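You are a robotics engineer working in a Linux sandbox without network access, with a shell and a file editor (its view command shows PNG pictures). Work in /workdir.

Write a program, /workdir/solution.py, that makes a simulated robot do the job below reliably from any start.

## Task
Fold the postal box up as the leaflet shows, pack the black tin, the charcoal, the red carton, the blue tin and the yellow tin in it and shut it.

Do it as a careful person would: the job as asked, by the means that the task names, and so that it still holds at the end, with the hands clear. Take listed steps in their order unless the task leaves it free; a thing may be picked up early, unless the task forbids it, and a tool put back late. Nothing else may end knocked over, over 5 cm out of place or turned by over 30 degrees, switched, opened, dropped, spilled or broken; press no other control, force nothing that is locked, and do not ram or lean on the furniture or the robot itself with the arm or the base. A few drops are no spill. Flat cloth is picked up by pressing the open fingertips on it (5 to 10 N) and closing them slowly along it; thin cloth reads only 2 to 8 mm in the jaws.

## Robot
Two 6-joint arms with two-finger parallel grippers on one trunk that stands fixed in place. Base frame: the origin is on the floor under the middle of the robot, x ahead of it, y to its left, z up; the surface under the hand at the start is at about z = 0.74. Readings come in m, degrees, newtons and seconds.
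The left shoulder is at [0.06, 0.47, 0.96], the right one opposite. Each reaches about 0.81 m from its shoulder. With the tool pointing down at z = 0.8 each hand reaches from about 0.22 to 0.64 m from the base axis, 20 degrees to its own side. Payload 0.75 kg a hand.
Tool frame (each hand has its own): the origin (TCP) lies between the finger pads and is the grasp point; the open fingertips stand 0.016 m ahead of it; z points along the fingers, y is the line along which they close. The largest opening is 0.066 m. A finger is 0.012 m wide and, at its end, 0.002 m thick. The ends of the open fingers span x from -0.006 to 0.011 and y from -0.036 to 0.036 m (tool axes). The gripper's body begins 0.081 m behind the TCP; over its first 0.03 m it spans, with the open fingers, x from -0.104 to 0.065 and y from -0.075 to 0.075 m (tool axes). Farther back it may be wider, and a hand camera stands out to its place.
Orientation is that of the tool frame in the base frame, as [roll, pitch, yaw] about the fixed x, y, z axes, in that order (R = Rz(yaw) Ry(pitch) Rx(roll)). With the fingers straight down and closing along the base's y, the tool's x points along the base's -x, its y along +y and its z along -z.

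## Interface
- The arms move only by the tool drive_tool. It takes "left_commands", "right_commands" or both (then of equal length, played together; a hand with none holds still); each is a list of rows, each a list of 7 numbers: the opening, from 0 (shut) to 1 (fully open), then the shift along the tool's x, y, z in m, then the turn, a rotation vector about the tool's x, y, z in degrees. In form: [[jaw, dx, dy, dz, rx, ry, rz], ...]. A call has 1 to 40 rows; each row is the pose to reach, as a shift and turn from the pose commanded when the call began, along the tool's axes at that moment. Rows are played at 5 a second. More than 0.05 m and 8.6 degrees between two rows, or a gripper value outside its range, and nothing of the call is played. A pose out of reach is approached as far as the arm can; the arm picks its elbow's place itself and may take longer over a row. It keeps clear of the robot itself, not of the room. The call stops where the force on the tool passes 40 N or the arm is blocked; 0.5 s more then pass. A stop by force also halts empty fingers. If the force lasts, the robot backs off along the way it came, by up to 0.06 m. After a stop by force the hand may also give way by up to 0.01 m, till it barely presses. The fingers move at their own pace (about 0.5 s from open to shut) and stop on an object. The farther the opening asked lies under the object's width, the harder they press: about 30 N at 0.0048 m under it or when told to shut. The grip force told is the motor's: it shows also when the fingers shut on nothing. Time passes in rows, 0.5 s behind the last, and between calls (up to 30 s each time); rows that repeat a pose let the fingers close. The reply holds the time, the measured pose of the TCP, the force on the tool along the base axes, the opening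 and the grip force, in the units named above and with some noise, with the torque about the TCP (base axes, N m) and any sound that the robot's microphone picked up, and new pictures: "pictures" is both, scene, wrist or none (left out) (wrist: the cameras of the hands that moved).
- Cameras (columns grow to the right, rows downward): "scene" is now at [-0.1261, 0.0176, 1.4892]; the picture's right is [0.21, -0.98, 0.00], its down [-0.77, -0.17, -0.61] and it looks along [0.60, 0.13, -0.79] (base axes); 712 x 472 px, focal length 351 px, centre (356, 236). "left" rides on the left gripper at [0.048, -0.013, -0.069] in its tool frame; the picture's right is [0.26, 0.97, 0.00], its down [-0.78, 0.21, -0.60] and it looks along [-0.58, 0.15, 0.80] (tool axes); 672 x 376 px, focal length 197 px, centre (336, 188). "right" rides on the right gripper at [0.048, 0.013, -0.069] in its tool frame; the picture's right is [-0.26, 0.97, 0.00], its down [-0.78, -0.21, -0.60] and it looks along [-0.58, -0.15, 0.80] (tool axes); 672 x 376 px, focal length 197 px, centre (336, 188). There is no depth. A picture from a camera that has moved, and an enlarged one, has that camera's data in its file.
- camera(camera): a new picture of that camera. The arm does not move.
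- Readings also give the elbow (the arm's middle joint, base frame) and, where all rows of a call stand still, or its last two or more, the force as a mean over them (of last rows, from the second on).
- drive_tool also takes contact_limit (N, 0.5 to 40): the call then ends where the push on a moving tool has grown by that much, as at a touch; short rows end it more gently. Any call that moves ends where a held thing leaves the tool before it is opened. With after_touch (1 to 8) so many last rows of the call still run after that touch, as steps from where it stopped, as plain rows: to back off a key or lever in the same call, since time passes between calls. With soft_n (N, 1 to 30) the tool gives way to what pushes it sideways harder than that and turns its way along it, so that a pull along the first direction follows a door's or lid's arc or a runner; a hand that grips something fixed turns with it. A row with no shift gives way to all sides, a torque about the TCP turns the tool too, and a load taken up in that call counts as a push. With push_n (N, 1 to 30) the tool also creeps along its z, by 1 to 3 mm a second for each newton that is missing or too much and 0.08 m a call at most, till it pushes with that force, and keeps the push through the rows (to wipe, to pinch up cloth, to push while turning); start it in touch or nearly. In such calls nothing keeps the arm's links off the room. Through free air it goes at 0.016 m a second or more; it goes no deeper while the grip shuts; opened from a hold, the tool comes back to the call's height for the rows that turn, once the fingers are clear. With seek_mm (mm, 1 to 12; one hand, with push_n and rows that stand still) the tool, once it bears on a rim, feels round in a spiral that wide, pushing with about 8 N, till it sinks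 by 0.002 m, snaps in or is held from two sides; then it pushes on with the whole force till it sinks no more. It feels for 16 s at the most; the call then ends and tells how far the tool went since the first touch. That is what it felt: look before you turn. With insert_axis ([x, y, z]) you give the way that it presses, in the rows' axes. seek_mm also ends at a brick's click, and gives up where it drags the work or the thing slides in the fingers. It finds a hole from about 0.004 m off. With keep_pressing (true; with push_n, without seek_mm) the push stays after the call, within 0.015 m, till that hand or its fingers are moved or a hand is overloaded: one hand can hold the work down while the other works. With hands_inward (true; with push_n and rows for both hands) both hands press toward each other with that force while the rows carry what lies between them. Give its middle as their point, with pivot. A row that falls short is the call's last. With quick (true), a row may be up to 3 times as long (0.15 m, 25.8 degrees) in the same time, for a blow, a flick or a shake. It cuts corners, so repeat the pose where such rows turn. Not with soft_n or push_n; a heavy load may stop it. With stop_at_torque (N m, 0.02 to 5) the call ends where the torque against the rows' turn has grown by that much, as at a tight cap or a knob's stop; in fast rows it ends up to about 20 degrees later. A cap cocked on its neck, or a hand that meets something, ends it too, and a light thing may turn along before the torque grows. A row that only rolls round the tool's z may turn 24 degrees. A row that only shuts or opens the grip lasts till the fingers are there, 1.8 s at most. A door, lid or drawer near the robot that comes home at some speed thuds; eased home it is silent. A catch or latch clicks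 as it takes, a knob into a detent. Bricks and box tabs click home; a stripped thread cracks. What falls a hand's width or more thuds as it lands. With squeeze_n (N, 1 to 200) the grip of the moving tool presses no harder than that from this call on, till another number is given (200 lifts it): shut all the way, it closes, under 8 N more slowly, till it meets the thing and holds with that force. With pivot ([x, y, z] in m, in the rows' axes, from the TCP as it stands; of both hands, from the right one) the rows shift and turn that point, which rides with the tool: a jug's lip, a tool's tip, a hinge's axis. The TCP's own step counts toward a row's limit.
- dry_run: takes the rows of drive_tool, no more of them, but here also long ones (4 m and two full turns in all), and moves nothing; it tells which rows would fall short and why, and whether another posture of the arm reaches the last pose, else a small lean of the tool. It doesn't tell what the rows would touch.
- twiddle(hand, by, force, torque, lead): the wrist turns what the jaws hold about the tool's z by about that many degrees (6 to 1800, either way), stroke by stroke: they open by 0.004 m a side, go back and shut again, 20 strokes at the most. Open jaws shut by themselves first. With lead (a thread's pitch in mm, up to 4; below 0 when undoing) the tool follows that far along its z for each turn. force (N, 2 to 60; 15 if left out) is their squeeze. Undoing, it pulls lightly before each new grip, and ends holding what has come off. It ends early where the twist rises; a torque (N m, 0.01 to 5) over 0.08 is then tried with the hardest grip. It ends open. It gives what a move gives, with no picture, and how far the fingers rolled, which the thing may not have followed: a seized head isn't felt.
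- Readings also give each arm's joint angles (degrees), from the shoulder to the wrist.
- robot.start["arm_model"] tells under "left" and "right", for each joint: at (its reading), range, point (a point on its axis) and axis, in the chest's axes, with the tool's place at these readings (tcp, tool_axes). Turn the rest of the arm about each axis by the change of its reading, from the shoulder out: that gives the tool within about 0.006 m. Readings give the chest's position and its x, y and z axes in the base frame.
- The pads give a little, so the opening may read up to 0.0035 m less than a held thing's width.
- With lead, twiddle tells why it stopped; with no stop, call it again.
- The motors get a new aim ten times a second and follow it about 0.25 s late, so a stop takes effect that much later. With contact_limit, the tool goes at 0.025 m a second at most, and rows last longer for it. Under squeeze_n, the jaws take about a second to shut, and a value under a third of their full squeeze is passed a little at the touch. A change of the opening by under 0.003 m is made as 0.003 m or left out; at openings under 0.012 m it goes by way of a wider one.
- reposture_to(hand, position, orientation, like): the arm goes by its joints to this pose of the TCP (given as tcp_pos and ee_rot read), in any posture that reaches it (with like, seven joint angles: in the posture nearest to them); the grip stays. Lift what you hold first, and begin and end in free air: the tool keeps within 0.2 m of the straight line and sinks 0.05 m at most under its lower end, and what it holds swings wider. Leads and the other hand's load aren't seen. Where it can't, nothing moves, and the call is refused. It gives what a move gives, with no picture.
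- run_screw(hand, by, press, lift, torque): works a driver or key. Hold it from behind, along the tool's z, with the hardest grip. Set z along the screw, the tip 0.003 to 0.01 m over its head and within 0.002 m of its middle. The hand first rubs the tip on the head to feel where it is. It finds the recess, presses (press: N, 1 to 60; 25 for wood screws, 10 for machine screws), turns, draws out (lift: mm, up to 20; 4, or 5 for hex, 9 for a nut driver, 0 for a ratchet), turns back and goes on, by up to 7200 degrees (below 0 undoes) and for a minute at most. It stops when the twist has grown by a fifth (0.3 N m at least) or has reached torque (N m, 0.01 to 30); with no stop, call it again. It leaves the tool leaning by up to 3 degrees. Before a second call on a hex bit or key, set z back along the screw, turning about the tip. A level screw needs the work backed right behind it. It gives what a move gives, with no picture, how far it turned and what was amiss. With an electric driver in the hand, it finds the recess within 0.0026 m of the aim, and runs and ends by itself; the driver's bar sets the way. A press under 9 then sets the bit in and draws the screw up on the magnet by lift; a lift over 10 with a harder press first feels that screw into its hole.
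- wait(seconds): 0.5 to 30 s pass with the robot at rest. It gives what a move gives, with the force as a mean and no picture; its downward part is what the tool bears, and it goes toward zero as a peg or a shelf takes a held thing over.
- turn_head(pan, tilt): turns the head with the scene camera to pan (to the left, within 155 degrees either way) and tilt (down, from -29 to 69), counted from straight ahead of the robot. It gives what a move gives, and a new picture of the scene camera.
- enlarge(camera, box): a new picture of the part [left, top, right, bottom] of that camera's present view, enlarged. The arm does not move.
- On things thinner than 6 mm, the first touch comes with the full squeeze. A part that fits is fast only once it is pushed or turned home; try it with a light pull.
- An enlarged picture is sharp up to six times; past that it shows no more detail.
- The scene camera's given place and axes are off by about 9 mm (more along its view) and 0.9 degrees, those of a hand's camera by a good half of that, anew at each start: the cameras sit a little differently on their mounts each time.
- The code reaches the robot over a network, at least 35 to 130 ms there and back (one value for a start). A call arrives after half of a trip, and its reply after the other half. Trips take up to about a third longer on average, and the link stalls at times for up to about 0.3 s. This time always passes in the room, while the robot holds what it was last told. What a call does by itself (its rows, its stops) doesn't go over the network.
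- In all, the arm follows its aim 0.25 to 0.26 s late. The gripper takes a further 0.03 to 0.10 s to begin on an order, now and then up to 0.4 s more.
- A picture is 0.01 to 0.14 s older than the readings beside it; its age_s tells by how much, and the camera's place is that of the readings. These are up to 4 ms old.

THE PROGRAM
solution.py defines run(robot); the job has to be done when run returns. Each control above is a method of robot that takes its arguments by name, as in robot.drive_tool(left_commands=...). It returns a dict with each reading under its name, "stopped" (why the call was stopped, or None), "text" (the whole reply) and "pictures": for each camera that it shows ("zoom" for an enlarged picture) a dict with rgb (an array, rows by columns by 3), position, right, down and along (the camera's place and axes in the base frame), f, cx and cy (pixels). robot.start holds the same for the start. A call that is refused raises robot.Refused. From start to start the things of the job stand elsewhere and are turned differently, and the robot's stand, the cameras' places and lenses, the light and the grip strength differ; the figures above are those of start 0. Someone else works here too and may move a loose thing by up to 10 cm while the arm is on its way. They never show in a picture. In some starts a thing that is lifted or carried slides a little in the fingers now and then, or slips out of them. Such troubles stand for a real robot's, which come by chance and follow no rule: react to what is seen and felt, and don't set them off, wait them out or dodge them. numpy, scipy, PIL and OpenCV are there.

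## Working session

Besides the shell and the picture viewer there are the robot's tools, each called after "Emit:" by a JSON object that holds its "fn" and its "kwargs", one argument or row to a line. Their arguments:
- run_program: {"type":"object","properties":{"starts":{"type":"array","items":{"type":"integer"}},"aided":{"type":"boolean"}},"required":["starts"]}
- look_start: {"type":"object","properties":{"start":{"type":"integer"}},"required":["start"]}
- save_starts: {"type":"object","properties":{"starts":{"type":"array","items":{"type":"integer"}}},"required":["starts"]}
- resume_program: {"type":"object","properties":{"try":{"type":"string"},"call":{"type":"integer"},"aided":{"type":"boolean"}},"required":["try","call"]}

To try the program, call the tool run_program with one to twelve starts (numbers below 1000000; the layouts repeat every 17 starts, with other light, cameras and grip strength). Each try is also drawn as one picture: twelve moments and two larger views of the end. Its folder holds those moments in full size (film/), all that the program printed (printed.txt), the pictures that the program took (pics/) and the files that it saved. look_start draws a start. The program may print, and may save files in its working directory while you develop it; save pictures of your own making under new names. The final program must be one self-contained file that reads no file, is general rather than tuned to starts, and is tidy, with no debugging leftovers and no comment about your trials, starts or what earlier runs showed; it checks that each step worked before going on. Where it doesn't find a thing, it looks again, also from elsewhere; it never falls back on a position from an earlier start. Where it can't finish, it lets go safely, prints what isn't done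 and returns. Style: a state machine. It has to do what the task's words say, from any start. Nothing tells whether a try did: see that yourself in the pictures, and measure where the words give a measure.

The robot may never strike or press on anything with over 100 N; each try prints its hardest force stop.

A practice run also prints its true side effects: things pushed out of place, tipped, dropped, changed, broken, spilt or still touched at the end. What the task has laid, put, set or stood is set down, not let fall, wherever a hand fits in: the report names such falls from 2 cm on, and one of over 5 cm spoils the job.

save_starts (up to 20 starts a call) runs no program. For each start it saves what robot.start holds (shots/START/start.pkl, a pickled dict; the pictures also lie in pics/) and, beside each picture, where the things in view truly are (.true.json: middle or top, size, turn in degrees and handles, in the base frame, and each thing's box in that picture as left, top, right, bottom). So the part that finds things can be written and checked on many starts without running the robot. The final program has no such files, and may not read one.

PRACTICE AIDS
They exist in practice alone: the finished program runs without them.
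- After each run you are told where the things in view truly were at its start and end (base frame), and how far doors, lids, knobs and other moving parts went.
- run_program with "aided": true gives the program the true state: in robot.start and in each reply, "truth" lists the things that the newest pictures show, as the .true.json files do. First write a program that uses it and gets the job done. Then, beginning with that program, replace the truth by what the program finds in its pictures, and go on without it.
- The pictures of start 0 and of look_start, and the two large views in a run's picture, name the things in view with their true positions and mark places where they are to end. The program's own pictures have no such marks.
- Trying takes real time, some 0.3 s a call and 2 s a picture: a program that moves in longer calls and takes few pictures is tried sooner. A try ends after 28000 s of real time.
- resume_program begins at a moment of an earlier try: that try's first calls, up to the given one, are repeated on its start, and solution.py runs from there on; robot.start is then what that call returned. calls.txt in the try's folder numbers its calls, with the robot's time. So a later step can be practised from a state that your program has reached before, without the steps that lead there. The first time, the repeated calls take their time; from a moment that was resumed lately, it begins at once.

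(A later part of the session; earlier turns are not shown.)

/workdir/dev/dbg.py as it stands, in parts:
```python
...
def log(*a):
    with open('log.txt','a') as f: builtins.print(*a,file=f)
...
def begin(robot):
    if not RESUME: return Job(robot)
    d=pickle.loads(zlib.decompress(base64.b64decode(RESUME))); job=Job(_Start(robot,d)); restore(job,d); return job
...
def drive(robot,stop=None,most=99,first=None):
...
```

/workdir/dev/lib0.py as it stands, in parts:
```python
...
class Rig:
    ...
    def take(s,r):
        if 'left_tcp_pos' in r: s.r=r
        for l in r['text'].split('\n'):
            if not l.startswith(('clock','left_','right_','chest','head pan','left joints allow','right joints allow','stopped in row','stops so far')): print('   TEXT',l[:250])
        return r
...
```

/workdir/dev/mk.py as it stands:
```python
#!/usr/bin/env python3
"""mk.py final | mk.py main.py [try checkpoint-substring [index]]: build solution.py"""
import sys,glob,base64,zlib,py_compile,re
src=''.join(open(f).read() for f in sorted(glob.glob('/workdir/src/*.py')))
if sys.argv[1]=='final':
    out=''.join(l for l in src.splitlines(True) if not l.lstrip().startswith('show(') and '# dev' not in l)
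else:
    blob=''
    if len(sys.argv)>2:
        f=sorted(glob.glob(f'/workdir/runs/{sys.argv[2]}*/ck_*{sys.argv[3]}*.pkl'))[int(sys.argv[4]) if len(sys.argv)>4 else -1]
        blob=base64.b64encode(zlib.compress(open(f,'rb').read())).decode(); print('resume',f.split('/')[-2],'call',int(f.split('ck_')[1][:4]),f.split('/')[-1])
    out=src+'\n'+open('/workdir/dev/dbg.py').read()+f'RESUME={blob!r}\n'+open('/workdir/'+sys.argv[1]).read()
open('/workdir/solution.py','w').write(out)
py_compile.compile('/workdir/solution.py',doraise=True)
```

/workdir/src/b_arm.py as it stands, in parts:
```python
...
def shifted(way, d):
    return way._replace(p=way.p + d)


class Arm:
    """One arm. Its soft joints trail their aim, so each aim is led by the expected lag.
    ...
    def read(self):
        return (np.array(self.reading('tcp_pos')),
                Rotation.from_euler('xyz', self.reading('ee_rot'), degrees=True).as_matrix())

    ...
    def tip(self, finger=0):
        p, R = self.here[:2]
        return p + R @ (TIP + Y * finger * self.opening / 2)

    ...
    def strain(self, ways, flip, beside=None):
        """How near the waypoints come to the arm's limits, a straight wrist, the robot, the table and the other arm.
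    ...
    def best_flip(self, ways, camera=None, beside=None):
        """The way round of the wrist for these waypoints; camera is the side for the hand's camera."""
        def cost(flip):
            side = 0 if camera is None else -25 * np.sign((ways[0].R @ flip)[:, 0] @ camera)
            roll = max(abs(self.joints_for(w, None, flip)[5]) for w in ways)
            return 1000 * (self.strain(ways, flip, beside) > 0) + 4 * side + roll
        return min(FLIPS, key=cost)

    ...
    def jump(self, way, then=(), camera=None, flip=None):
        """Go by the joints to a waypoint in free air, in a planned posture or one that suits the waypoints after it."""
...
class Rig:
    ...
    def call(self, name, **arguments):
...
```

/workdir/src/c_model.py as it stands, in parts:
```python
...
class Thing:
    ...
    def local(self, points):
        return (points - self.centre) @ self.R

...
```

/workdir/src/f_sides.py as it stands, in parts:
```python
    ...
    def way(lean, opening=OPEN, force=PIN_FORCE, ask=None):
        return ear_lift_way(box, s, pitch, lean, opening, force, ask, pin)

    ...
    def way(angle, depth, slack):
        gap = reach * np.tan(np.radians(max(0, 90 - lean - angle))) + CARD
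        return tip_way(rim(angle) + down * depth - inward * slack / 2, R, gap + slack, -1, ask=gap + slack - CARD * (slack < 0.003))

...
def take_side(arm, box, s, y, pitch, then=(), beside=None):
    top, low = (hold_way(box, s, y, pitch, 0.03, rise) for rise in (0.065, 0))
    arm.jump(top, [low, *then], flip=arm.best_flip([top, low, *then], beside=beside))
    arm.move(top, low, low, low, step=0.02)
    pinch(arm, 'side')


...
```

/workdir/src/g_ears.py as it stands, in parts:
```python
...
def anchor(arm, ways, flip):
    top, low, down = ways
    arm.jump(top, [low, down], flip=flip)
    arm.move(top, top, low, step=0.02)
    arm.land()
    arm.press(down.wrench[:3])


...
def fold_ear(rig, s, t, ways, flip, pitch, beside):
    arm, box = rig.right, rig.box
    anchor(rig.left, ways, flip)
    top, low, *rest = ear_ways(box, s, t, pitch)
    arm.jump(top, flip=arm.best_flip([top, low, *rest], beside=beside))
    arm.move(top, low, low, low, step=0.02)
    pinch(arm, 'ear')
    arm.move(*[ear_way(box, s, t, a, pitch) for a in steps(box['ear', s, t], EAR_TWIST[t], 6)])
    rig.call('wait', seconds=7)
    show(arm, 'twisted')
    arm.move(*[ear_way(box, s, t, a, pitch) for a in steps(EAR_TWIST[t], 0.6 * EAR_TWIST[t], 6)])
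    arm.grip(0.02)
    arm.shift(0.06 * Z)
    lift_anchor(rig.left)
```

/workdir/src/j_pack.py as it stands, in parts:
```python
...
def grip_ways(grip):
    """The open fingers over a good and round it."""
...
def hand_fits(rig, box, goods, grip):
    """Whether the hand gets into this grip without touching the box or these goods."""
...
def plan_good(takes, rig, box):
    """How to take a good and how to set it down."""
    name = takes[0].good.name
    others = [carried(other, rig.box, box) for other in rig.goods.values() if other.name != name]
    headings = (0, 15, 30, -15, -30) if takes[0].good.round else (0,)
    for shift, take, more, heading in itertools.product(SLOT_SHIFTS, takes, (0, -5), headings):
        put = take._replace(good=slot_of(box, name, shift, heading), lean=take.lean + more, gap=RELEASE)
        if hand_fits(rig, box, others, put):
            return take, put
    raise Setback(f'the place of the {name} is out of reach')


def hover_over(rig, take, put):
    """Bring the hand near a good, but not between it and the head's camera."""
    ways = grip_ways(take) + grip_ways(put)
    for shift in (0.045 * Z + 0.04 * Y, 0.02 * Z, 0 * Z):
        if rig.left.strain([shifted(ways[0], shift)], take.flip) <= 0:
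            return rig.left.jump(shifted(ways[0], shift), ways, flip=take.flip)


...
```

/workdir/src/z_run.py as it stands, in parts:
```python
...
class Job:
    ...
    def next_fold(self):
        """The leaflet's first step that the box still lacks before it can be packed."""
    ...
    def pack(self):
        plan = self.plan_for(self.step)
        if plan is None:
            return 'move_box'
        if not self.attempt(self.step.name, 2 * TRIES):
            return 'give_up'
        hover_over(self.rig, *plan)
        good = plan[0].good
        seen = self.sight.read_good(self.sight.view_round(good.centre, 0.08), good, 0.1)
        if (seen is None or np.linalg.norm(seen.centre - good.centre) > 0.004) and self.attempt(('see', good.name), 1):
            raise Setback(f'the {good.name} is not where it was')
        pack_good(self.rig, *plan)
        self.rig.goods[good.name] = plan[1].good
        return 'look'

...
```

```bash
cd /workdir; python3 - <<'E'
p='src/j_pack.py'; s=open(p).read()
s=s.replace("        if hand_fits(rig, box, others, put):\n","        if hand_fits(rig, box, others, put) and rig.left.strain([grip_ways(take)[0], grip_ways(put)[0]], take.flip) <= 0:\n")
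s=s.replace('''def hover_over(rig, take, put):
    """Bring the hand near a good, but not between it and the head's camera."""
    ways = grip_ways(take) + grip_ways(put)
    for shift in (0.045 * Z + 0.04 * Y, 0.02 * Z, 0 * Z):
        if rig.left.strain([shifted(ways[0], shift)], take.flip) <= 0:
            return rig.left.jump(shifted(ways[0], shift), ways, flip=take.flip)
''','''def hover_over(rig, take):
    """Bring the hand near a good, but not between it and the head's camera."""
    above = grip_ways(take)[0]
    ways = [shifted(above, shift) for shift in (0.045 * Z + 0.04 * Y, 0.02 * Z)]
    rig.left.jump(next((way for way in ways if rig.left.strain([way, above], take.flip) <= 0), above), flip=take.flip)
''')
open(p,'w').write(s)
p='src/z_run.py'; s=open(p).read()
s=s.replace("hover_over(self.rig, *plan)","hover_over(self.rig, plan[0])")
open(p,'w').write(s)
p='src/g_ears.py'; s=open(p).read()
s=s.replace("    arm.jump(top, [low, down], flip=flip)","    arm.jump(top, [low, down], flip=flip)")
open(p,'w').write(s)
p='src/f_sides.py'; s=open(p).read()
s=s.replace("    arm.jump(top, [low, *then], flip=arm.best_flip(","    arm.jump(top, flip=arm.best_flip(")
open(p,'w').write(s)
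E
cat > dev/t3.py <<'E'
def run(robot):
    VERBOSE.update({'inner wall','back wall'})
    drive(robot,most=2)
E
python3 dev/mk.py dev/t3.py
```

```text
(no output)
```

Emit:
{"fn": "run_program", "kwargs": {
  "starts": [34,35,38],
  "aided": true
}}

```text
start 34: the program ran to its end; ended at 837 s after 444 calls; force stops 0; side effects: none; picture: runs/083_start34/film.png
truly, at the start (base frame, m): postal box middle [0.397, -0.122, 0.741], turned 153.0 degrees; black tin middle [0.518, 0.158, 0.758], turned -79.0 degrees; postal box inside top [0.397, -0.123, 0.743], turned 153.0 degrees; charcoal middle [0.443, 0.153, 0.758], turned -87.0 degrees; red carton middle [0.378, 0.149, 0.757], turned -93.0 degrees; blue tin middle [0.311, 0.18, 0.758], turned -86.0 degrees; yellow tin middle [0.286, 0.108, 0.758], turned -86.0 degrees; postal box right side middle [0.289, -0.068, 0.741], turned to 0.0 degrees (shut 90.0, open 0.0); order board middle [0.398, 0.15, 0.744], turned -86.0 degrees; picture ledge middle [0.455, 0.272, 0.748], turned 0.0 degrees; postal box right back ear middle [0.243, -0.162, 0.741], turned to 0.0 degrees (shut 90.0, open 0.0); postal box right front ear middle [0.338, 0.028, 0.741], turned to -0.0 degrees (shut 90.0, open 0.0); top rail middle [0.3, 0.35, 0.746], turned -90.0 degrees; easel upright middle [0.456, 0.363, 0.749], turned -90.0 degrees; postal box back wall middle [0.35, -0.216, 0.741], turned to -0.0 degrees (shut 90.0, open 0.0); postal box front wall middle [0.445, -0.027, 0.741], turned to -0.0 degrees (shut 90.0, open 0.0)
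truly, at the end (base frame, m): postal box middle [0.407, -0.095, 0.741], turned -178.0 degrees; black tin middle [0.518, 0.159, 0.758], turned -79.0 degrees; postal box inside top [0.407, -0.097, 0.743], turned -178.0 degrees; charcoal middle [0.443, 0.154, 0.758], turned -87.0 degrees; red carton middle [0.378, 0.149, 0.757], turned -93.0 degrees; blue tin middle [0.311, 0.181, 0.758], turned -86.0 degrees; yellow tin middle [0.286, 0.109, 0.758], turned -86.0 degrees; ledge peg middle [0.284, 0.49, 0.747], turned -90.0 degrees; folded yellow painting shirt middle [0.41, -0.625, 0.771], turned -89.0 degrees; wing nut middle [0.285, 0.542, 0.749], turned -90.0 degrees; top rail middle [0.3, 0.35, 0.746], turned -90.0 degrees; folded yellow painting shirt middle [0.42, -0.621, 0.75], turned -91.0 degrees; wing nut middle [0.285, 0.608, 0.749], turned -90.0 degrees; easel foot middle [0.45, 0.42, 0.766], turned -90.0 degrees; postal box lid flap middle [0.417, -0.381, 0.814], turned to 1.2 degrees (shut 90.0, open 0.0); weighted easel sole middle [0.435, 0.575, 0.754], turned -90.0 degrees
truly, parts that move: postal box right side turns from 90 (shut) to 0 (open) degrees: 0 at the start, -0.2 to 147.3 on the way, 89.6 at the end; postal box right back ear turns from 90 (shut) to 0 (open) degrees: 0 at the start, -27.8 to 153.9 on the way, 79.2 at the end; postal box right front ear turns from 90 (shut) to 0 (open) degrees: -0 at the start, -26.1 to 146.7 on the way, 89.6 at the end; postal box back wall turns from 90 (shut) to 0 (open) degrees: -0 at the start, -1.3 to 0.7 on the way, -0 at the end; postal box front wall turns from 90 (shut) to 0 (open) degrees: -0 at the start, -2.1 to 90.5 on the way, 89.4 at the end; postal box lid flap turns from 90 (shut) to 0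 (open) degrees: 0 at the start, 0 to 1.2 on the way, 1.2 at the end; postal box left lid wing turns from 90 (shut) to 0 (open) degrees: 0 at the start, 0 to 1.3 on the way, 1 at the end; postal box lid turns from 90 (shut) to 0 (open) degrees: -0 at the start, -0.5 to 39.8 on the way, 39.8 at the end
calls 444 t=837 last: fold the back wall up; again: {'fold the back wall up': 6}

start 35: the program ran to its end; ended at 897 s after 530 calls; force stops 0; side effects: none; picture: runs/083_start35/film.png
truly, at the start (base frame, m): postal box middle [0.39, -0.136, 0.741], turned 177.0 degrees; black tin middle [0.525, 0.188, 0.758], turned -83.0 degrees; postal box inside top [0.39, -0.138, 0.743], turned 177.0 degrees; charcoal middle [0.45, 0.187, 0.758], turned -90.0 degrees; red carton middle [0.385, 0.186, 0.757], turned -97.0 degrees; blue tin middle [0.32, 0.222, 0.758], turned -90.0 degrees; yellow tin middle [0.29, 0.152, 0.758], turned -90.0 degrees; picture ledge middle [0.455, 0.322, 0.748], turned 0.0 degrees; order board middle [0.405, 0.187, 0.744], turned -90.0 degrees; easel upright middle [0.455, 0.413, 0.749], turned -90.0 degrees; postal box front wall middle [0.396, -0.031, 0.741], turned to -0.0 degrees (shut 90.0, open 0.0); postal box wall top middle [0.398, -0.003, 0.741], turned to -0.0 degrees (shut 90.0, open 0.0); postal box right front ear middle [0.276, -0.022, 0.741], turned to -0.0 degrees (shut 90.0, open 0.0); postal box right side middle [0.27, -0.129, 0.741], turned to 0.0 degrees (shut 90.0, open 0.0); postal box inner wall middle [0.399, 0.024, 0.741], turned to 0.0 degrees (shut 90.0, open 0.0); top rail middle [0.3, 0.4, 0.746], turned -90.0 degrees
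truly, at the end (base frame, m): postal box middle [0.359, -0.037, 0.742], turned -174.0 degrees; black tin middle [0.363, -0.064, 0.753], turned -84.0 degrees; postal box inside top [0.36, -0.039, 0.743], turned -174.0 degrees; charcoal middle [0.418, -0.054, 0.753], turned -83.0 degrees; red carton middle [0.385, 0.187, 0.757], turned -97.0 degrees; blue tin middle [0.32, 0.222, 0.758], turned -90.0 degrees; yellow tin middle [0.288, 0.156, 0.758], turned -89.0 degrees; top rail middle [0.3, 0.4, 0.746], turned -90.0 degrees; ledge peg middle [0.283, 0.54, 0.747], turned -90.0 degrees; folded yellow painting shirt middle [0.41, -0.575, 0.771], turned -89.0 degrees; folded yellow painting shirt middle [0.42, -0.57, 0.75], turned -91.0 degrees; wing nut middle [0.285, 0.592, 0.749], turned -90.0 degrees; easel foot middle [0.45, 0.47, 0.766], turned -90.0 degrees; easel upright middle [0.455, 0.413, 0.749], turned -90.0 degrees; wing nut middle [0.285, 0.658, 0.749], turned -90.0 degrees; weighted easel sole middle [0.435, 0.625, 0.754], turned -90.0 degrees
truly, parts that move: postal box front wall turns from 90 (shut) to 0 (open) degrees: -0 at the start, -3.6 to 90.5 on the way, 89.4 at the end; postal box wall top turns from 90 (shut) to 0 (open) degrees: -0 at the start, -0.3 to 97.2 on the way, 95 at the end; postal box right front ear turns from 90 (shut) to 0 (open) degrees: -0 at the start, -36.2 to 146.6 on the way, 89.6 at the end; postal box right side turns from 90 (shut) to 0 (open) degrees: 0 at the start, -0.9 to 150.5 on the way, 90 at the end; postal box inner wall turns from 90 (shut) to 0 (open) degrees: 0 at the start, 0 to 110.7 on the way, 84.2 at the end; postal box lid flap turns from 90 (shut) to 0 (open) degrees: 0 at the start, -19 to 118.1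 on the way, 69.1 at the end; postal box right lid wing turns from 90 (shut) to 0 (open) degrees: 0 at the start, 0 to 151.6 on the way, 89.6 at the end; postal box left back ear turns from 90 (shut) to 0 (open) degrees: 0 at the start, -34.3 to 152.9 on the way, 89.7 at the end
halted too many setbacks
calls 530 t=896 last: pack the black tin; again: {'press the tabs home': 2, 'bring the box to the goods': 5, ('move', 'pack the black tin'): 2, 'pack the black tin': 2, ('see', 'black tin'): 2, 'setbacks': 2}
   pack pack the black tin: the black tin is not where it was
   check_goods : the black tin is out of reach
   move_box pack the black tin: there is no room for the next fold

start 38: the program ran to its end; ended at 961 s after 569 calls; force stops 0; side effects: none; picture: runs/083_start38/film.png
truly, at the start (base frame, m): postal box middle [0.423, -0.18, 0.741], turned -170.0 degrees; black tin middle [0.571, 0.11, 0.758], turned -80.0 degrees; postal box inside top [0.424, -0.181, 0.743], turned -170.0 degrees; charcoal middle [0.496, 0.106, 0.758], turned -88.0 degrees; red carton middle [0.431, 0.103, 0.757], turned -94.0 degrees; blue tin middle [0.365, 0.137, 0.758], turned -87.0 degrees; yellow tin middle [0.338, 0.065, 0.758], turned -87.0 degrees; postal box right side middle [0.305, -0.201, 0.741], turned to 0.0 degrees (shut 90.0, open 0.0); postal box right front ear middle [0.286, -0.095, 0.741], turned to -0.0 degrees (shut 90.0, open 0.0); postal box front wall middle [0.405, -0.076, 0.741], turned to -0.0 degrees (shut 90.0, open 0.0); order board middle [0.451, 0.104, 0.744], turned -87.0 degrees; postal box wall top middle [0.4, -0.049, 0.741], turned to -0.0 degrees (shut 90.0, open 0.0); postal box inner wall middle [0.395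, -0.022, 0.741], turned to -0.0 degrees (shut 90.0, open 0.0); postal box right back ear middle [0.323, -0.305, 0.741], turned to 0.0 degrees (shut 90.0, open 0.0); postal box back wall middle [0.442, -0.284, 0.741], turned to -0.0 degrees (shut 90.0, open 0.0); top rail middle [0.35, 0.35, 0.746], turned -90.0 degrees
truly, at the end (base frame, m): postal box middle [0.363, -0.059, 0.741], turned -174.0 degrees; postal box inside top [0.363, -0.061, 0.743], turned -174.0 degrees; ledge peg middle [0.334, 0.49, 0.747], turned -90.0 degrees; wing nut middle [0.335, 0.542, 0.749], turned -90.0 degrees; top rail middle [0.35, 0.35, 0.746], turned -90.0 degrees; folded yellow painting shirt middle [0.46, -0.625, 0.771], turned -89.0 degrees; wing nut middle [0.335, 0.608, 0.749], turned -90.0 degrees; folded yellow painting shirt middle [0.47, -0.621, 0.75], turned -91.0 degrees; easel foot middle [0.5, 0.42, 0.766], turned -90.0 degrees; ledge peg middle [0.334, 0.66, 0.747], turned -90.0 degrees; easel upright middle [0.506, 0.363, 0.749], turned -90.0 degrees; weighted easel sole middle [0.485, 0.575, 0.754], turned -90.0 degrees; picture ledge middle [0.505, 0.272, 0.748], turned 0.0 degrees; picture clamp middle [0.338, 0.733, 0.749], turned -90.0 degrees; easel foot middle [0.5, 0.73, 0.766], turned -90.0 degrees; iris study middle [0.613, 0.65, 0.819], turned -90.0 degrees
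truly, parts that move: postal box right side turns from 90 (shut) to 0 (open) degrees: 0 at the start, -1 to 148.3 on the way, 89.8 at the end; postal box right front ear turns from 90 (shut) to 0 (open) degrees: -0 at the start, -28 to 146.1 on the way, 89.6 at the end; postal box front wall turns from 90 (shut) to 0 (open) degrees: -0 at the start, -1.4 to 90.5 on the way, 89.4 at the end; postal box wall top turns from 90 (shut) to 0 (open) degrees: -0 at the start, -0.3 to 97 on the way, 94.6 at the end; postal box inner wall turns from 90 (shut) to 0 (open) degrees: -0 at the start, -0 to 109.6 on the way, 84.6 at the end; postal box right back ear turns from 90 (shut) to 0 (open) degrees: 0 at the start, -29.7 to 153.2 on the way, 89.5 at the end; postal box back wall turns from 90 (shut) to 0 (open) degrees: -0 at the start, -1 to 90.5 on the way, 87.5 at the end; postal box right lid wing turns from 90 (shut) to 0 (open) degrees: 0 at the start, 0 to 148.5 on the way, 87.7 at the end
calls 569 t=961 last: shut the lid; again: {'press the tabs home': 2, 'bring the box to the goods': 6}
```

```bash
cd /workdir; grep -E -A4 "== fold fold in the (near|far) back ear" runs/083_start34/log.txt | cut -c1-190;  grep -A24 "fold the back wall" runs/083_start34/log.txt | sed -E 's/ +/ /g' | cut -c1-210 | head -26; echo; grep -A200 "pack the black" runs/083_start35/log.txt | sed -E 's/ +/ /g' | cut -c1-170 | head -60
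```

```text
[208] == fold fold in the near back ear
     twisted r err [ 0.6 -2.2 -0. ] [-0.4 -0.  -0. ] F [5.3, 1.8, -4.4] w 0.0017 32.6
[227]   survey t=397.4 true [0.454, -0.185] 179, est [ 0.446 -0.189] 179.2, earNb=/91
[227] == fold fold in the near front ear
     twisted r err [ 1.9 -1.1 -0.6] [-0.  -0.  -0.5] F [-2.0, -5.5, 0.3] w 0.0017 32.8
--
[246] == fold fold in the far back ear
     twisted r err [ 1.1 -5.9 -0.7] [-0.3  0.2  0.6] F [-9.1, -7.0, 3.8] w 0.002 33.3
[265]   survey t=478.1 true [0.452, -0.187] 178, est [ 0.444 -0.192] 177.7, earNf=/87, earFb=/93
[265] == fold fold in the far front ear
[265] == move_box fold in the far front ear
[349] == fold fold the back wall up
 under r err [-0.4 -1.4 -0.5] [-0.6 -0.1 0. ] F [8.5, -2.6, -5.9] w 0.066 0.1
 [356] TRUE [0.398, -0.099, 0.762] -179 tilt 14 front=89.5 inner=85.9 top=94.7 earNf=89.6 earFf=89.6 sideN=89.8
 lowered l err [-1. 3.2 -0.3] [0.5 0.8 0.2] F [-7.4, 16.9, 19.0] w 0.0082 32.7
 [358] TRUE [0.399, -0.098, 0.742] -179 tilt 0 front=90.0 inner=86.0 top=94.6 earNf=89.6 earFf=89.6 lid=8.3 sideN=89.8
 up r err [-2.4 1. -3.4] [ 0. -0.1 0.2] F [-4.3, -3.6, 1.6] w 0.066 0.0
 [361] TRUE [0.399, -0.099, 0.742] -179 tilt 0 front=90.0 inner=86.6 top=94.0 earNf=89.6 earFf=89.6 sideN=89.7 sideF=89.9 earNb=79.1
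[368] survey t=678.7 true [0.4, -0.101] -180, est [ 0.394 -0.107] -179.6, lid=/23, flap=1.2/0
[368] == fold fold the back wall up
 under r err [ 2.7 -2.3 -1.4] [-0.4 0.1 -0.1] F [9.8, -2.3, -5.9] w 0.066 0.0
 [375] TRUE [0.401, -0.097, 0.765] -179 tilt 15 front=89.5 inner=87.6 top=93.0 earNf=89.6 earFf=89.6 lid=21.3 sideN=89.7
 lowered l err [-0.7 4.5 -2.8] [0.2 0.5 0.2] F [-6.5, 14.1, 18.4] w 0.0082 33.0
 [377] TRUE [0.402, -0.096, 0.741] -179 tilt 0 front=90.2 inner=87.6 top=93.1 earNf=89.8 earFf=89.8 lid=39.0 sideN=89.7
 up r err [-1.1 3. -3.4] [-0.3 0. 0.2] F [-6.2, -3.9, 1.8] w 0.066 0.1
 [380] TRUE [0.402, -0.097, 0.741] -179 tilt 0 front=90.1 inner=87.5 top=93.1 earNf=89.7 earFf=89.7 sideN=89.7 sideF=89.9 earNb=79.2
[387] survey t=718.3 true [0.401, -0.099] -179, est [ 0.395 -0.105] -179.1, lid=/24
[387] == fold fold the back wall up
 under r err [ 3.7 -1.6 -0.5] [-0.3 -0.2 -0.3] F [7.9, -1.8, -5.5] w 0.066 0.0
 [394] TRUE [0.403, -0.095, 0.767] -179 tilt 15 inner=88.7 front=89.5 top=91.9 earNf=89.6 earFf=89.6 lid=23.0 sideN=89.6
 lowered l err [-0.1 3.7 -3.7] [0.3 0.6 0.3] F [-4.1, 11.3, 15.9] w 0.0082 33.5
 [396] TRUE [0.404, -0.095, 0.741] -178 tilt 0 inner=88.7 front=90.0 top=91.9 earNf=89.6 earFf=89.6 lid=39.6 sideN=89.6
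 up r err [-0.7 2.2 -3.5] [-0. 0.1 -0.1] F [-4.7, -3.1, 1.1] w 0.066 0.0
 [399] TRUE [0.404, -0.095, 0.742] -178 tilt 0 inner=88.7 front=90.0 top=92.0 earNf=89.6 earFf=89.6 sideN=89.6 sideF=89.9 earNb=79.2
[406] survey t=757.9 true [0.406, -0.1] -179, est [ 0.4 -0.105] -178.8
[406] == fold fold the back wall up
 under r err [ 1.7 -0.3 -0.1] [-0.1 0.1 0. ] F [8.3, -2.1, -4.9] w 0.066 0.1

[454] == move_box pack the black tin
[466] survey t=843.0 true [0.358, -0.037] -173, est [ 0.354 -0.044] -173.7, lid=/9
 black tin [0.521 0.176 0.748] yaw -173 err [ -4.1 -11.8 -10. ] 0 tilt 0
 charcoal [0.444 0.176 0.748] yaw 180 err [ -6.2 -11. -10. ] -0 tilt 0
 red carton [0.38 0.176 0.748] yaw 175 err [ -4.7 -10.9 -9. ] 2 tilt 0
 blue tin [0.315 0.211 0.748] yaw -180 err [ -5. -10.6 -10. ] 0 tilt 0
 yellow tin [0.283 0.147 0.748] yaw -180 err [ -4.8 -9.2 -10. ] -1 tilt 0
[471] == pack pack the black tin
 SETBACK the black tin is not where it was ['state:2464', 'pack:2348']
setback: the black tin is not where it was
[473] == recover 
[477] survey t=850.2 true [0.358, -0.037] -173, est [ 0.354 -0.044] -173.7
 black tin [0.521 0.176 0.748] yaw -173 err [ -4.1 -11.8 -10. ] 0 tilt 0
 charcoal [0.444 0.176 0.748] yaw 180 err [ -6.2 -11. -10. ] -0 tilt 0
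 red carton [0.38 0.176 0.748] yaw 175 err [ -4.7 -10.9 -9. ] 2 tilt 0
 blue tin [0.315 0.211 0.748] yaw -180 err [ -5. -10.6 -10. ] 0 tilt 0
 yellow tin [0.283 0.147 0.748] yaw -180 err [ -4.8 -9.2 -10. ] -1 tilt 0
[482] == pack pack the black tin
 down l err [ 0. -0.6 -2.1] [-0.1 -0.1 -0.1] F [1.7, 0.5, 3.6] w 0.0659 0.1
 gripped l err [-2.5 2. -1.7] [ 0.5 0.5 -0.2] F [3.6, -2.4, -5.2] w 0.045 33.0
 over l err [-0.5 0.9 -3.5] [0.5 0.2 0.3] F [-8.6, 15.5, -0.2] w 0.045 33.3
 set l err [0.3 0. 2.3] [ 0.1 0. -0. ] F [0.1, 0.8, 8.4] w 0.045 32.7
[496] survey t=872.5 true [0.358, -0.037] -173, est [ 0.354 -0.044] -173.7, front=/90
 black tin in box [ 2. 28. 3.] yaw -7 err [ -6.1 -7.7 -10. ] -8 tilt 0
 charcoal [0.444 0.176 0.748] yaw 180 err [ -6.2 -11. -10. ] -0 tilt 0
 red carton [0.38 0.176 0.748] yaw 175 err [ -4.7 -10.9 -9. ] 2 tilt 0
 blue tin [0.315 0.211 0.748] yaw -180 err [ -5. -10.6 -10. ] 0 tilt 0
 yellow tin [0.283 0.147 0.748] yaw -180 err [ -4.8 -9.2 -10. ] -1 tilt 0
[501] == pack pack the charcoal
 down l err [ 0.1 0.8 -1.8] [ 0.1 -0.1 0. ] F [-4.0, 3.5, 3.9] w 0.05 0.0
 gripped l err [ 0.3 -0. 0.4] [-0. 0.1 0. ] F [-0.9, 0.4, 0.4] w 0.0288 32.7
 over l err [-1.1 0.6 -2.9] [ 0.6 0.3 -0.1] F [-7.4, 10.4, 0.4] w 0.0288 33.3
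 set l err [-0.2 -0.7 0.4] [-0.2 0. -0.2] F [-4.7, 5.5, 4.9] w 0.0288 33.0
[515] survey t=893.9 true [0.359, -0.037] -174, est [ 0.355 -0.044] -174.0
 black tin in box [-80. 60. 3.] yaw -89 err [ 77.8 -31. -10. ] 1 tilt 0
 charcoal in box [-54. 22. 3.] yaw 0 err [ -6.3 -6.3 -10. ] -1 tilt 0
 red carton [0.38 0.176 0.748] yaw 175 err [ -4.7 -10.9 -9. ] 2 tilt 0
 blue tin [0.315 0.211 0.748] yaw -180 err [ -5. -10.6 -10. ] 0 tilt 0
 yellow tin [0.283 0.147 0.748] yaw -180 err [ -4.8 -9.2 -10. ] -1 tilt 0
 SETBACK the black tin is out of reach ['state:2464', 'check_goods:2334', 'ways_to_take:1898']
setback: the black tin is out of reach
[521] == recover 
[524] survey t=896.3 true [0.359, -0.037] -174, est [ 0.355 -0.044] -174.0
 black tin in box [-14. 37. 3.] yaw -89 err [ 10.1 -15.5 -10. ] 0 tilt 0
 charcoal in box [-39. 18. 23.] yaw 0 err [-22.3 -3.7 10. ] -1 tilt 0
 red carton [0.38 0.176 0.748] yaw 175 err [ -4.7 -10.9 -9. ] 2 tilt 0
 blue tin [0.315 0.211 0.748] yaw -180 err [ -5. -10.6 -10. ] 0 tilt 0
 yellow tin [0.283 0.147 0.748] yaw -180 err [ -4.8 -9.2 -10. ] -1 tilt 0
[530] == pack pack the black tin
[530] == move_box pack the black tin
 SETBACK there is no room for the next fold ['state:2464', 'move_box:2319', 'choose_place:2137']
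 cpu 322s in move_box
halted too many setbacks
calls 530 t=896 last: pack the black tin; again: {'press the tabs home': 2, 'bring the box to the goods': 5, ('move', 'pack the black tin'): 2, 'pack the black tin': 2, (
```

```bash
cd /workdir; for r in 34 35 38; do echo $r; grep -oE "\[[0-9]+\]|== .*|ear[NF]b=[-0-9./]+" runs/083_start$r/log.txt | tr '\n' ' ' | sed -E 's/(\[[0-9]+\] )+(\[[0-9]+\])/\2/g; s/== fold/\n/g' | tail -n +9 | cut -c1-200 | head -16; done; ls runs/083_start34/pics | tr '\n' ' ' | cut -c600-1400
```

```text
34
 raise the near side [191] earNb=/32 [191] 
 fold the near side up [208] earNb=/-3 [208] 
 fold in the near back ear [227] earNb=/91 [227] 
 fold in the near front ear [246] 
 fold in the far back ear [265] earFb=/93 [265] 
 fold in the far front ear [265] == move_box fold in the far front ear [274] 
 fold in the far front ear [293] 
 fold the front wall up [309] 
 fold the inner wall down [309] == move_box fold the inner wall down [318] 
 fold the inner wall down [326] earFb=89.5 [328] earFb=89.4 [330] earFb=89.4 [333] earFb=89.4 [335] earFb=89.4 [344] 
 press the tabs home [349] earFb=/91 [349] 
 fold the back wall up [361] earNb=79.1 [368] 
 fold the back wall up [380] earNb=79.2 [387] 
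 fold the back wall up [399] earNb=79.2 [406] 
 fold the back wall up [418] earNb=79.2 [425] 
 fold the back wall up [437] earNb=79.2 [444] 
35
 bend the far side [186] 
 raise the far side [201] 
 fold the far side up [218] earFb=/-8 [218] 
 fold in the near back ear [237] earNb=/91 [237] 
 fold in the near front ear [256] 
 fold in the far back ear [275] earFb=/91 [275] 
 fold in the far front ear [275] == move_box fold in the far front ear [284] 
 fold in the far front ear [303] 
 fold the front wall up [319] 
 fold the inner wall down [319] == move_box fold the inner wall down [328] 
 fold the inner wall down [336] earFb=90.2 [339] earFb=90.2 [341] earFb=90.2 [344] earFb=90.1 [349] earFb=90.1 [351] earFb=90.1 [360] 
 press the tabs home [365] 
 fold the back wall up [384] 
 fold in the near wing [404] 
 fold in the far wing [424] 
 fold the flap in [444] 
38
 raise the far side [192] 
 fold the far side up [209] earFb=/-9 [209] 
 fold in the near back ear [228] earNb=/93 [228] 
 fold in the near front ear [247] 
 fold in the far back ear [266] earFb=/89 [266] 
 fold in the far front ear [285] 
 fold the front wall up [301] 
 fold the inner wall down [301] == move_box fold the inner wall down [310] 
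 fold the inner wall down [318] earFb=89.3 [320] earFb=89.3 [322] earFb=89.3 [325] earFb=89.3 [330] earFb=89.3 [332] earFb=89.3 [341] 
 press the tabs home [346] 
 fold the back wall up [365] 
 fold in the near wing [385] 
 fold in the far wing [405] earNb=/91 [405] 
 fold the flap in [425] 
 press the tabs home [435] == move_box pack the black tin [452] == pack pack the black tin [471] == pack pack the charcoal [492] == pack pack the red carton [512] == pack pack the blue tin [533] == pa
 shut the lid [569] 
8_right.json 048_right.png 052_right.json 052_right.png 055_right.json 055_right.png 058_right.json 058_right.png 061_zoom.json 061_zoom.png 062_zoom.json 062_zoom.png 063_left.json 063_left.png 067_left.json 067_left.png 070_left.json 070_left.png 074_left.json 074_left.png 077_left.json 077_left.png 081_left.json 081_left.png 084_left.json 084_left.png 088_left.json 088_left.png 091_left.json 091_left.png 095_left.json 095_left.png 098_left.json 098_left.png 102_left.json 102_left.png 105_left.json 105_left.png 108_zoom.json 108_zoom.png 109_zoom.json 109_zoom.png 110_scene.json 110_scene.png 111_zoom.json 111_zoom.png 128_zoom.json 128_zoom.png 140_zoom.json 140_zoom.png 153_zoom.json 153_zoom.png 174_zoom.json 174_zoom.png 184_zoom.json 184_zoom.png 199_zoom.json 199_zoom.png 210_zoom.j
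```

```bash
cd /workdir; ls runs/083_start34/pics/*zoom.png | tail -28 | xargs -n1 basename | tr '\n' ' '; sed -n 1,400p runs/083_start34/calls.txt | sed -n '349,370p' | cut -c1-110; cat dev/mont.py
```

```text
361_zoom.png 370_zoom.png 372_zoom.png 374_zoom.png 377_zoom.png 379_zoom.png 388_zoom.png 394_zoom.png 401_zoom.png 403_zoom.png 406_zoom.png 414_zoom.png 421_zoom.png 423_zoom.png 427_zoom.png 434_zoom.png 441_zoom.png 443_zoom.png 447_zoom.png 454_zoom.png 461_zoom.png 463_zoom.png 467_zoom.png 474_zoom.png 481_zoom.png 483_zoom.png 486_zoom.png 494_zoom.png 349 640.2 s enlarge
350 642.9 s reposture_to
351 645.0 s drive_tool
352 646.4 s drive_tool
353 648.2 s reposture_to
354 649.8 s drive_tool
355 652.5 s drive_tool
356 652.6 s enlarge
357 654.9 s drive_tool
358 655.0 s enlarge
359 661.3 s drive_tool
360 666.9 s wait
361 667.0 s enlarge
362 670.9 s drive_tool
363 671.7 s drive_tool
364 672.9 s drive_tool
365 674.2 s drive_tool
366 676.1 s reposture_to
367 678.7 s reposture_to
368 678.9 s enlarge
369 682.6 s reposture_to
370 684.6 s drive_tool
import sys
from PIL import Image
fs=sys.argv[1:]
cols=2
if fs[0].isdigit(): cols=int(fs.pop(0))
ims=[Image.open(f).convert('RGB') for f in fs]
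w=712 if cols<=2 else 1424//cols
ims=[m.resize((w,int(m.height*w/m.width)),Image.LANCZOS) if m.width>w else m for m in ims]
h=max(m.height for m in ims); rows=(len(ims)+cols-1)//cols
W=Image.new('RGB',(w*min(cols,len(ims)),h*rows))
for i,m in enumerate(ims): W.paste(m,((i%cols)*w,(i//cols)*h))
W.save('/tmp/a.png')
```

```bash
cd /workdir; cd runs/083_start34/pics; ls *zoom.png | tr '\n' ' ' | cut -c150-520; python3 ../../../dev/mont.py 2 3[0-9][0-9]_zoom.png >/dev/null; python3 ../../../dev/mont.py 2 314_zoom.png 370_zoom.png 377_zoom.png 379_zoom.png 2>&1 | tail -1
```

```text
om.png 153_zoom.png 174_zoom.png 184_zoom.png 199_zoom.png 210_zoom.png 223_zoom.png 242_zoom.png 263_zoom.png 284_zoom.png 304_zoom.png 314_zoom.png 334_zoom.png 352_zoom.png 361_zoom.png 370_zoom.png 372_zoom.png 374_zoom.png 377_zoom.png 379_zoom.png 388_zoom.png 394_zoom.png 401_zoom.png 403_zoom.png 406_zoom.png 414_zoom.png 421_zoom.png 423_zoom.png 427_zoom.png 
```

```bash
cd /workdir/runs/083_start34/pics; python3 ../../../dev/mont.py 2 242_zoom.png 304_zoom.png 334_zoom.png 388_zoom.png
```

```text
(no output)
```

View /tmp/a.png

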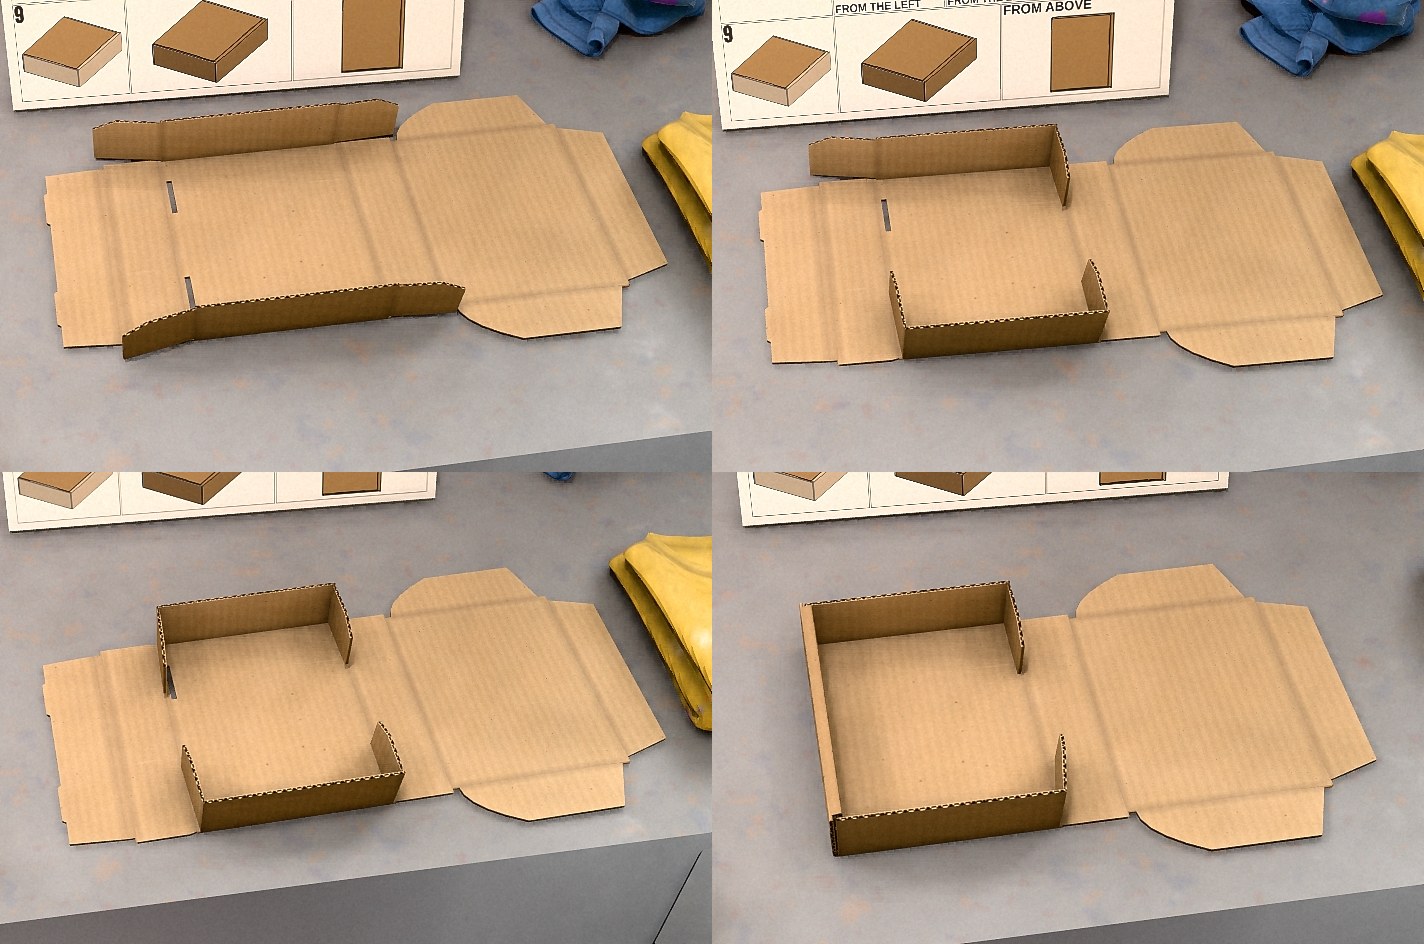

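```bash
cd /workdir/runs/083_start34/pics; python3 ../../../dev/mont.py 2 352_zoom.png 361_zoom.png 370_zoom.png 379_zoom.png; grep -A22 "== fold fold the front wall up" ../log.txt | sed -E 's/ +/ /g' | cut -c1-170
```

```text
[293] == fold fold the front wall up
 under l err [-1.5 1.4 -3.3] [0.3 0.1 0.1] F [-2.5, 8.3, 5.0] w 0.066 0.1
 over l err [-3.1 2.4 -6.1] [ 0.9 0.4 -0.3] F [-3.6, 6.1, 13.9] w 0.0649 0.0
 back l err [ 0.4 -0.9 1.9] [-0.1 -0.1 -0.3] F [4.7, -9.0, -4.6] w 0.066 0.0
[309] survey t=571.8 true [0.377, -0.183] -179, est [ 0.371 -0.187] -178.8, front=/50, top=/48, inner=/7, sideF=/89
[309] == fold fold the inner wall down
[309] == move_box fold the inner wall down
[318] survey t=587.2 true [0.398, -0.104] 180, est [ 0.391 -0.109] 179.7, top=/50
[318] == fold fold the inner wall down
 over l err [-2.7 4.8 -8.2] [0.9 0.9 0.2] F [-4.4, 8.6, 11.4] w 0.0629 0.7
 [326] TRUE [0.399, -0.104, 0.741] 180 tilt 0 top=85.4 front=85.0 sideF=91.8 inner=38.0 earNf=91.1 earFb=89.5 earFf=93.6 sideN=90.7
 half l err [-3.4 4. -7.2] [ 0.8 0.5 -0.1] F [-5.0, 11.3, 2.0] w 0.0286 1.7
 [328] TRUE [0.399, -0.101, 0.741] 179 tilt 0 inner=52.6 front=88.4 top=96.9 sideF=90.4 earNf=89.5 earFb=89.4 earFf=89.5 sideN=90.6
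 down l err [-3.6 -2.6 1. ] [-0.9 0.3 0.3] F [5.2, -17.4, -3.8] w 0.0204 31.4
 [330] TRUE [0.399, -0.103, 0.744] 179 tilt 1 inner=66.2 front=88.7 top=93.9 sideF=91.3 earNf=89.5 earFb=89.4 earFf=89.6 sideN=89.7
 rolled up l err [-1. 2. -0.6] [0.4 0.3 0.1] F [3.1, -8.1, -4.0] w 0.0088 25.0
 [333] TRUE [0.4, -0.105, 0.741] -180 tilt 0 inner=109.5 front=89.9 top=70.6 sideF=89.9 earNf=89.6 earFb=89.4 earFf=89.6 sideN=89.3
 [334] TEXT heard: click, click
 rolled down l err [-1.3 2.9 -1.6] [-0. 0.7 1.3] F [-7.9, 19.5, 12.6] w 0.0105 30.1
 [335] TRUE [0.4, -0.105, 0.741] -180 tilt 0 inner=100.4 front=90.5 top=80.0 sideF=90.0 earNf=90.0 earFb=89.4 earFf=90.0 sideN=89.3
[344] survey t=628.5 true [0.398, -0.102] -180, est [ 0.392 -0.108] -179.8, front=/90, top=/90, inner=/90
[344] == fold press the tabs home
 seated l err [-3.2 3.2 -3.8] [ 1. -0.9 -0.6] F [6.1, -1.6, 23.7] w 0.0626 0.0
```

View /tmp/a.png

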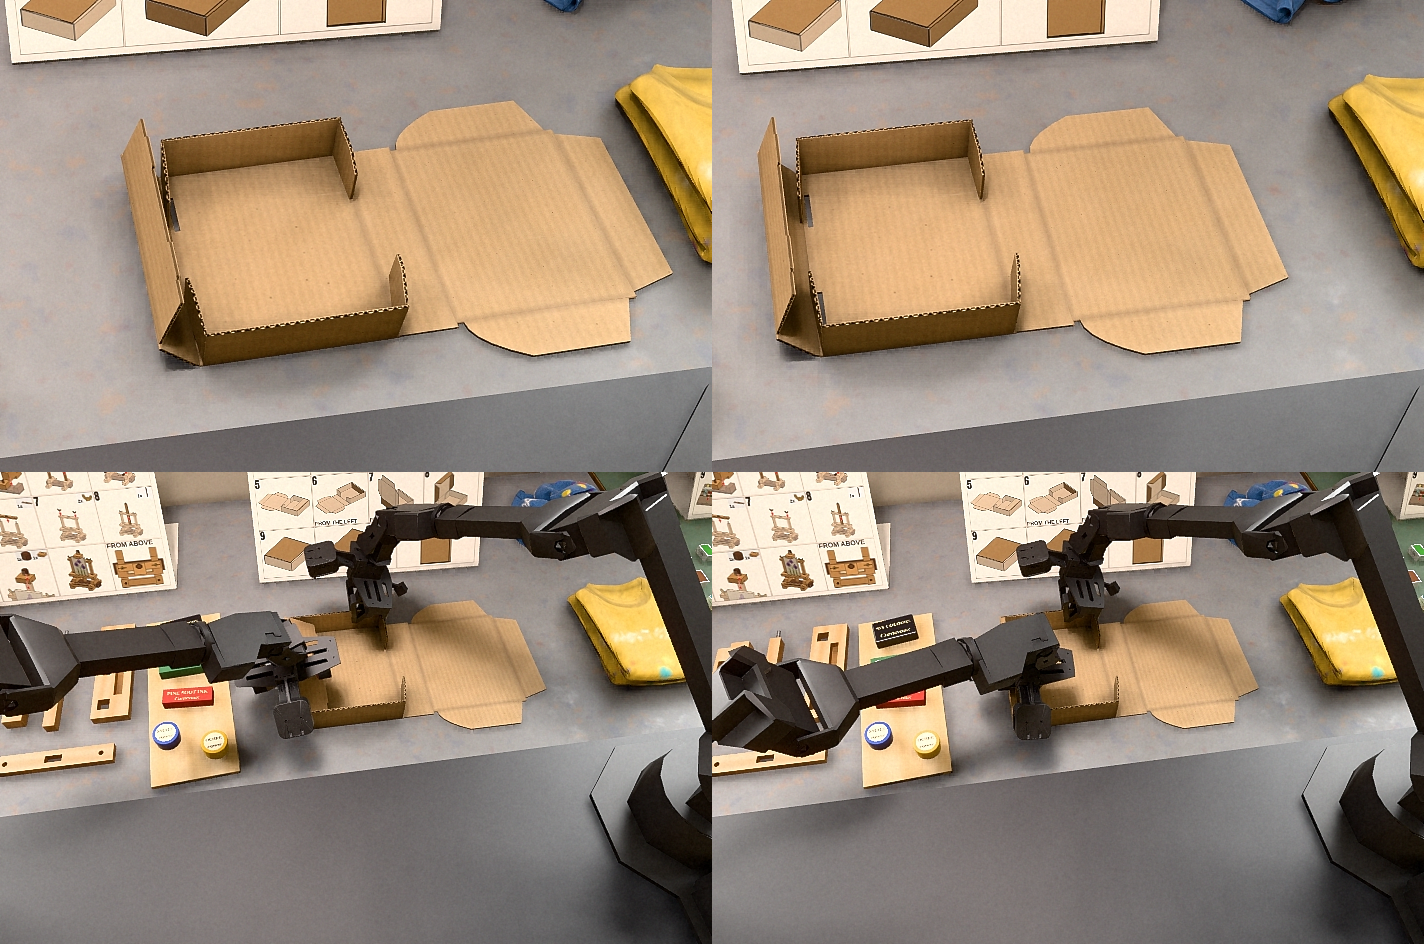

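```bash
cd /workdir; cat > dev/u5.py <<'E'
@guarded
def run(robot):
    job=begin(robot); rig=job.rig; box=rig.box
    step=job.next_fold(); plan=step.plan(rig,box); log(step.name,plan[2])
    old=Arm.move
    def move(self,*a,**k):
        r=old(self,*a,**k)
        if self is rig.right or len(a)>5:
            rig.call('enlarge',camera='scene',box=[300,150,520,300]); T=rig.T
            log(f'[{rig.calls}]',self.hand,(box.local(rig.right.tip())*1000).round(), 'camera at back' if (rig.right.way.R@rig.right.flip)[:,0]@box.y>0 else 'mount at back',{k[11:]:t['now'] for k,t in T.items() if 'right back' in k or 'right side' in k or 'back wall' in k},T.get('postal box',{}).get('centre'),T.get('postal box',{}).get('tilt'))
        return r
    Arm.move=move
    step.act(rig,*plan)
E
python3 dev/mk.py dev/u5.py 083_start34 0293
```

```text
resume 083_start34 call 293 ck_0293_decide.pkl
```

Emit:
{"fn": "resume_program", "kwargs": {
  "try": "083_start34",
  "call": 293,
  "aided": true
}}

```text
start 34: the program ran to its end; ended at 569 s after 22 calls; force stops 0; side effects: none; picture: runs/084_start34/film.png
truly, at the start (base frame, m): postal box middle [0.397, -0.122, 0.741], turned 153.0 degrees; black tin middle [0.518, 0.158, 0.758], turned -79.0 degrees; postal box inside top [0.397, -0.123, 0.743], turned 153.0 degrees; charcoal middle [0.443, 0.153, 0.758], turned -87.0 degrees; red carton middle [0.378, 0.149, 0.757], turned -93.0 degrees; blue tin middle [0.311, 0.18, 0.758], turned -86.0 degrees; yellow tin middle [0.286, 0.108, 0.758], turned -86.0 degrees; postal box right side middle [0.289, -0.068, 0.741], turned to 0.0 degrees (shut 90.0, open 0.0); order board middle [0.398, 0.15, 0.744], turned -86.0 degrees; picture ledge middle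 [0.455, 0.272, 0.748], turned 0.0 degrees; postal box right back ear middle [0.243, -0.162, 0.741], turned to 0.0 degrees (shut 90.0, open 0.0); postal box right front ear middle [0.338, 0.028, 0.741], turned to -0.0 degrees (shut 90.0, open 0.0); top rail middle [0.3, 0.35, 0.746], turned -90.0 degrees; easel upright middle [0.456, 0.363, 0.749], turned -90.0 degrees; postal box back wall middle [0.35, -0.216, 0.741], turned to -0.0 degrees (shut 90.0, open 0.0); postal box front wall middle [0.445, -0.027, 0.741], turned to -0.0 degrees (shut 90.0, open 0.0)
truly, at the end (base frame, m): postal box middle [0.377, -0.183, 0.742], turned -179.0 degrees; black tin middle [0.518, 0.158, 0.758], turned -79.0 degrees; postal box inside top [0.377, -0.185, 0.743], turned -179.0 degrees; charcoal middle [0.443, 0.153, 0.758], turned -87.0 degrees; red carton middle [0.378, 0.149, 0.757], turned -93.0 degrees; blue tin middle [0.311, 0.18, 0.758], turned -86.0 degrees; yellow tin middle [0.286, 0.108, 0.758], turned -86.0 degrees; postal box right back ear middle [0.308, -0.269, 0.766], turned to 77.3 degrees (shut 90.0, open 0.0); postal box right side middle [0.28, -0.186, 0.766], turned to 88.8 degrees (shut 90.0, open 0.0); postal box inner wall middle [0.375, -0.081, 0.807], turned to 3.5 degrees (shut 90.0, open 0.0); postal box back wall middle [0.379, -0.289, 0.742], turned to -0.0 degrees (shut 90.0, open 0.0); postal box wall top middle [0.374, -0.072, 0.782], turned to 55.5 degrees (shut 90.0, open 0.0); postal box right front ear middle [0.307, -0.105, 0.766], turned to 86.9 degrees (shut 90.0, open 0.0); postal box right lid wing middle [0.271, -0.395, 0.742], turned to 1.0 degrees (shut 90.0, open 0.0); postal box front wall middle [0.375, -0.086, 0.76], turned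 to 50.0 degrees (shut 90.0, open 0.0); postal box left back ear middle [0.448, -0.26, 0.766], turned to 91.0 degrees (shut 90.0, open 0.0)
truly, parts that move: postal box right side turns from 90 (shut) to 0 (open) degrees: 0 at the start, -0.5 to 148.6 on the way, 88.8 at the end; postal box right back ear turns from 90 (shut) to 0 (open) degrees: 0 at the start, -30.6 to 153.6 on the way, 77.3 at the end; postal box right front ear turns from 90 (shut) to 0 (open) degrees: -0 at the start, -28.8 to 147.1 on the way, 86.9 at the end; postal box back wall turns from 90 (shut) to 0 (open) degrees: -0 at the start, -0.7 to 0.6 on the way, -0 at the end; postal box front wall turns from 90 (shut) to 0 (open) degrees: -0 at the start, -2.3 to 89.7 on the way, 50 at the end; postal box lid flap turns from 90 (shut) to 0 (open) degrees: 0 at the start, 0 to 0 on the way, 0 at the end; postal box left lid wing turns from 90 (shut) to 0 (open) degrees: 0 at the start, 0 to 1.3 on the way, 1.3 at the end; postal box lid turns from 90 (shut) to 0 (open) degrees: -0 at the start, -0.4 to 0.6 on the way, -0 at the end
```

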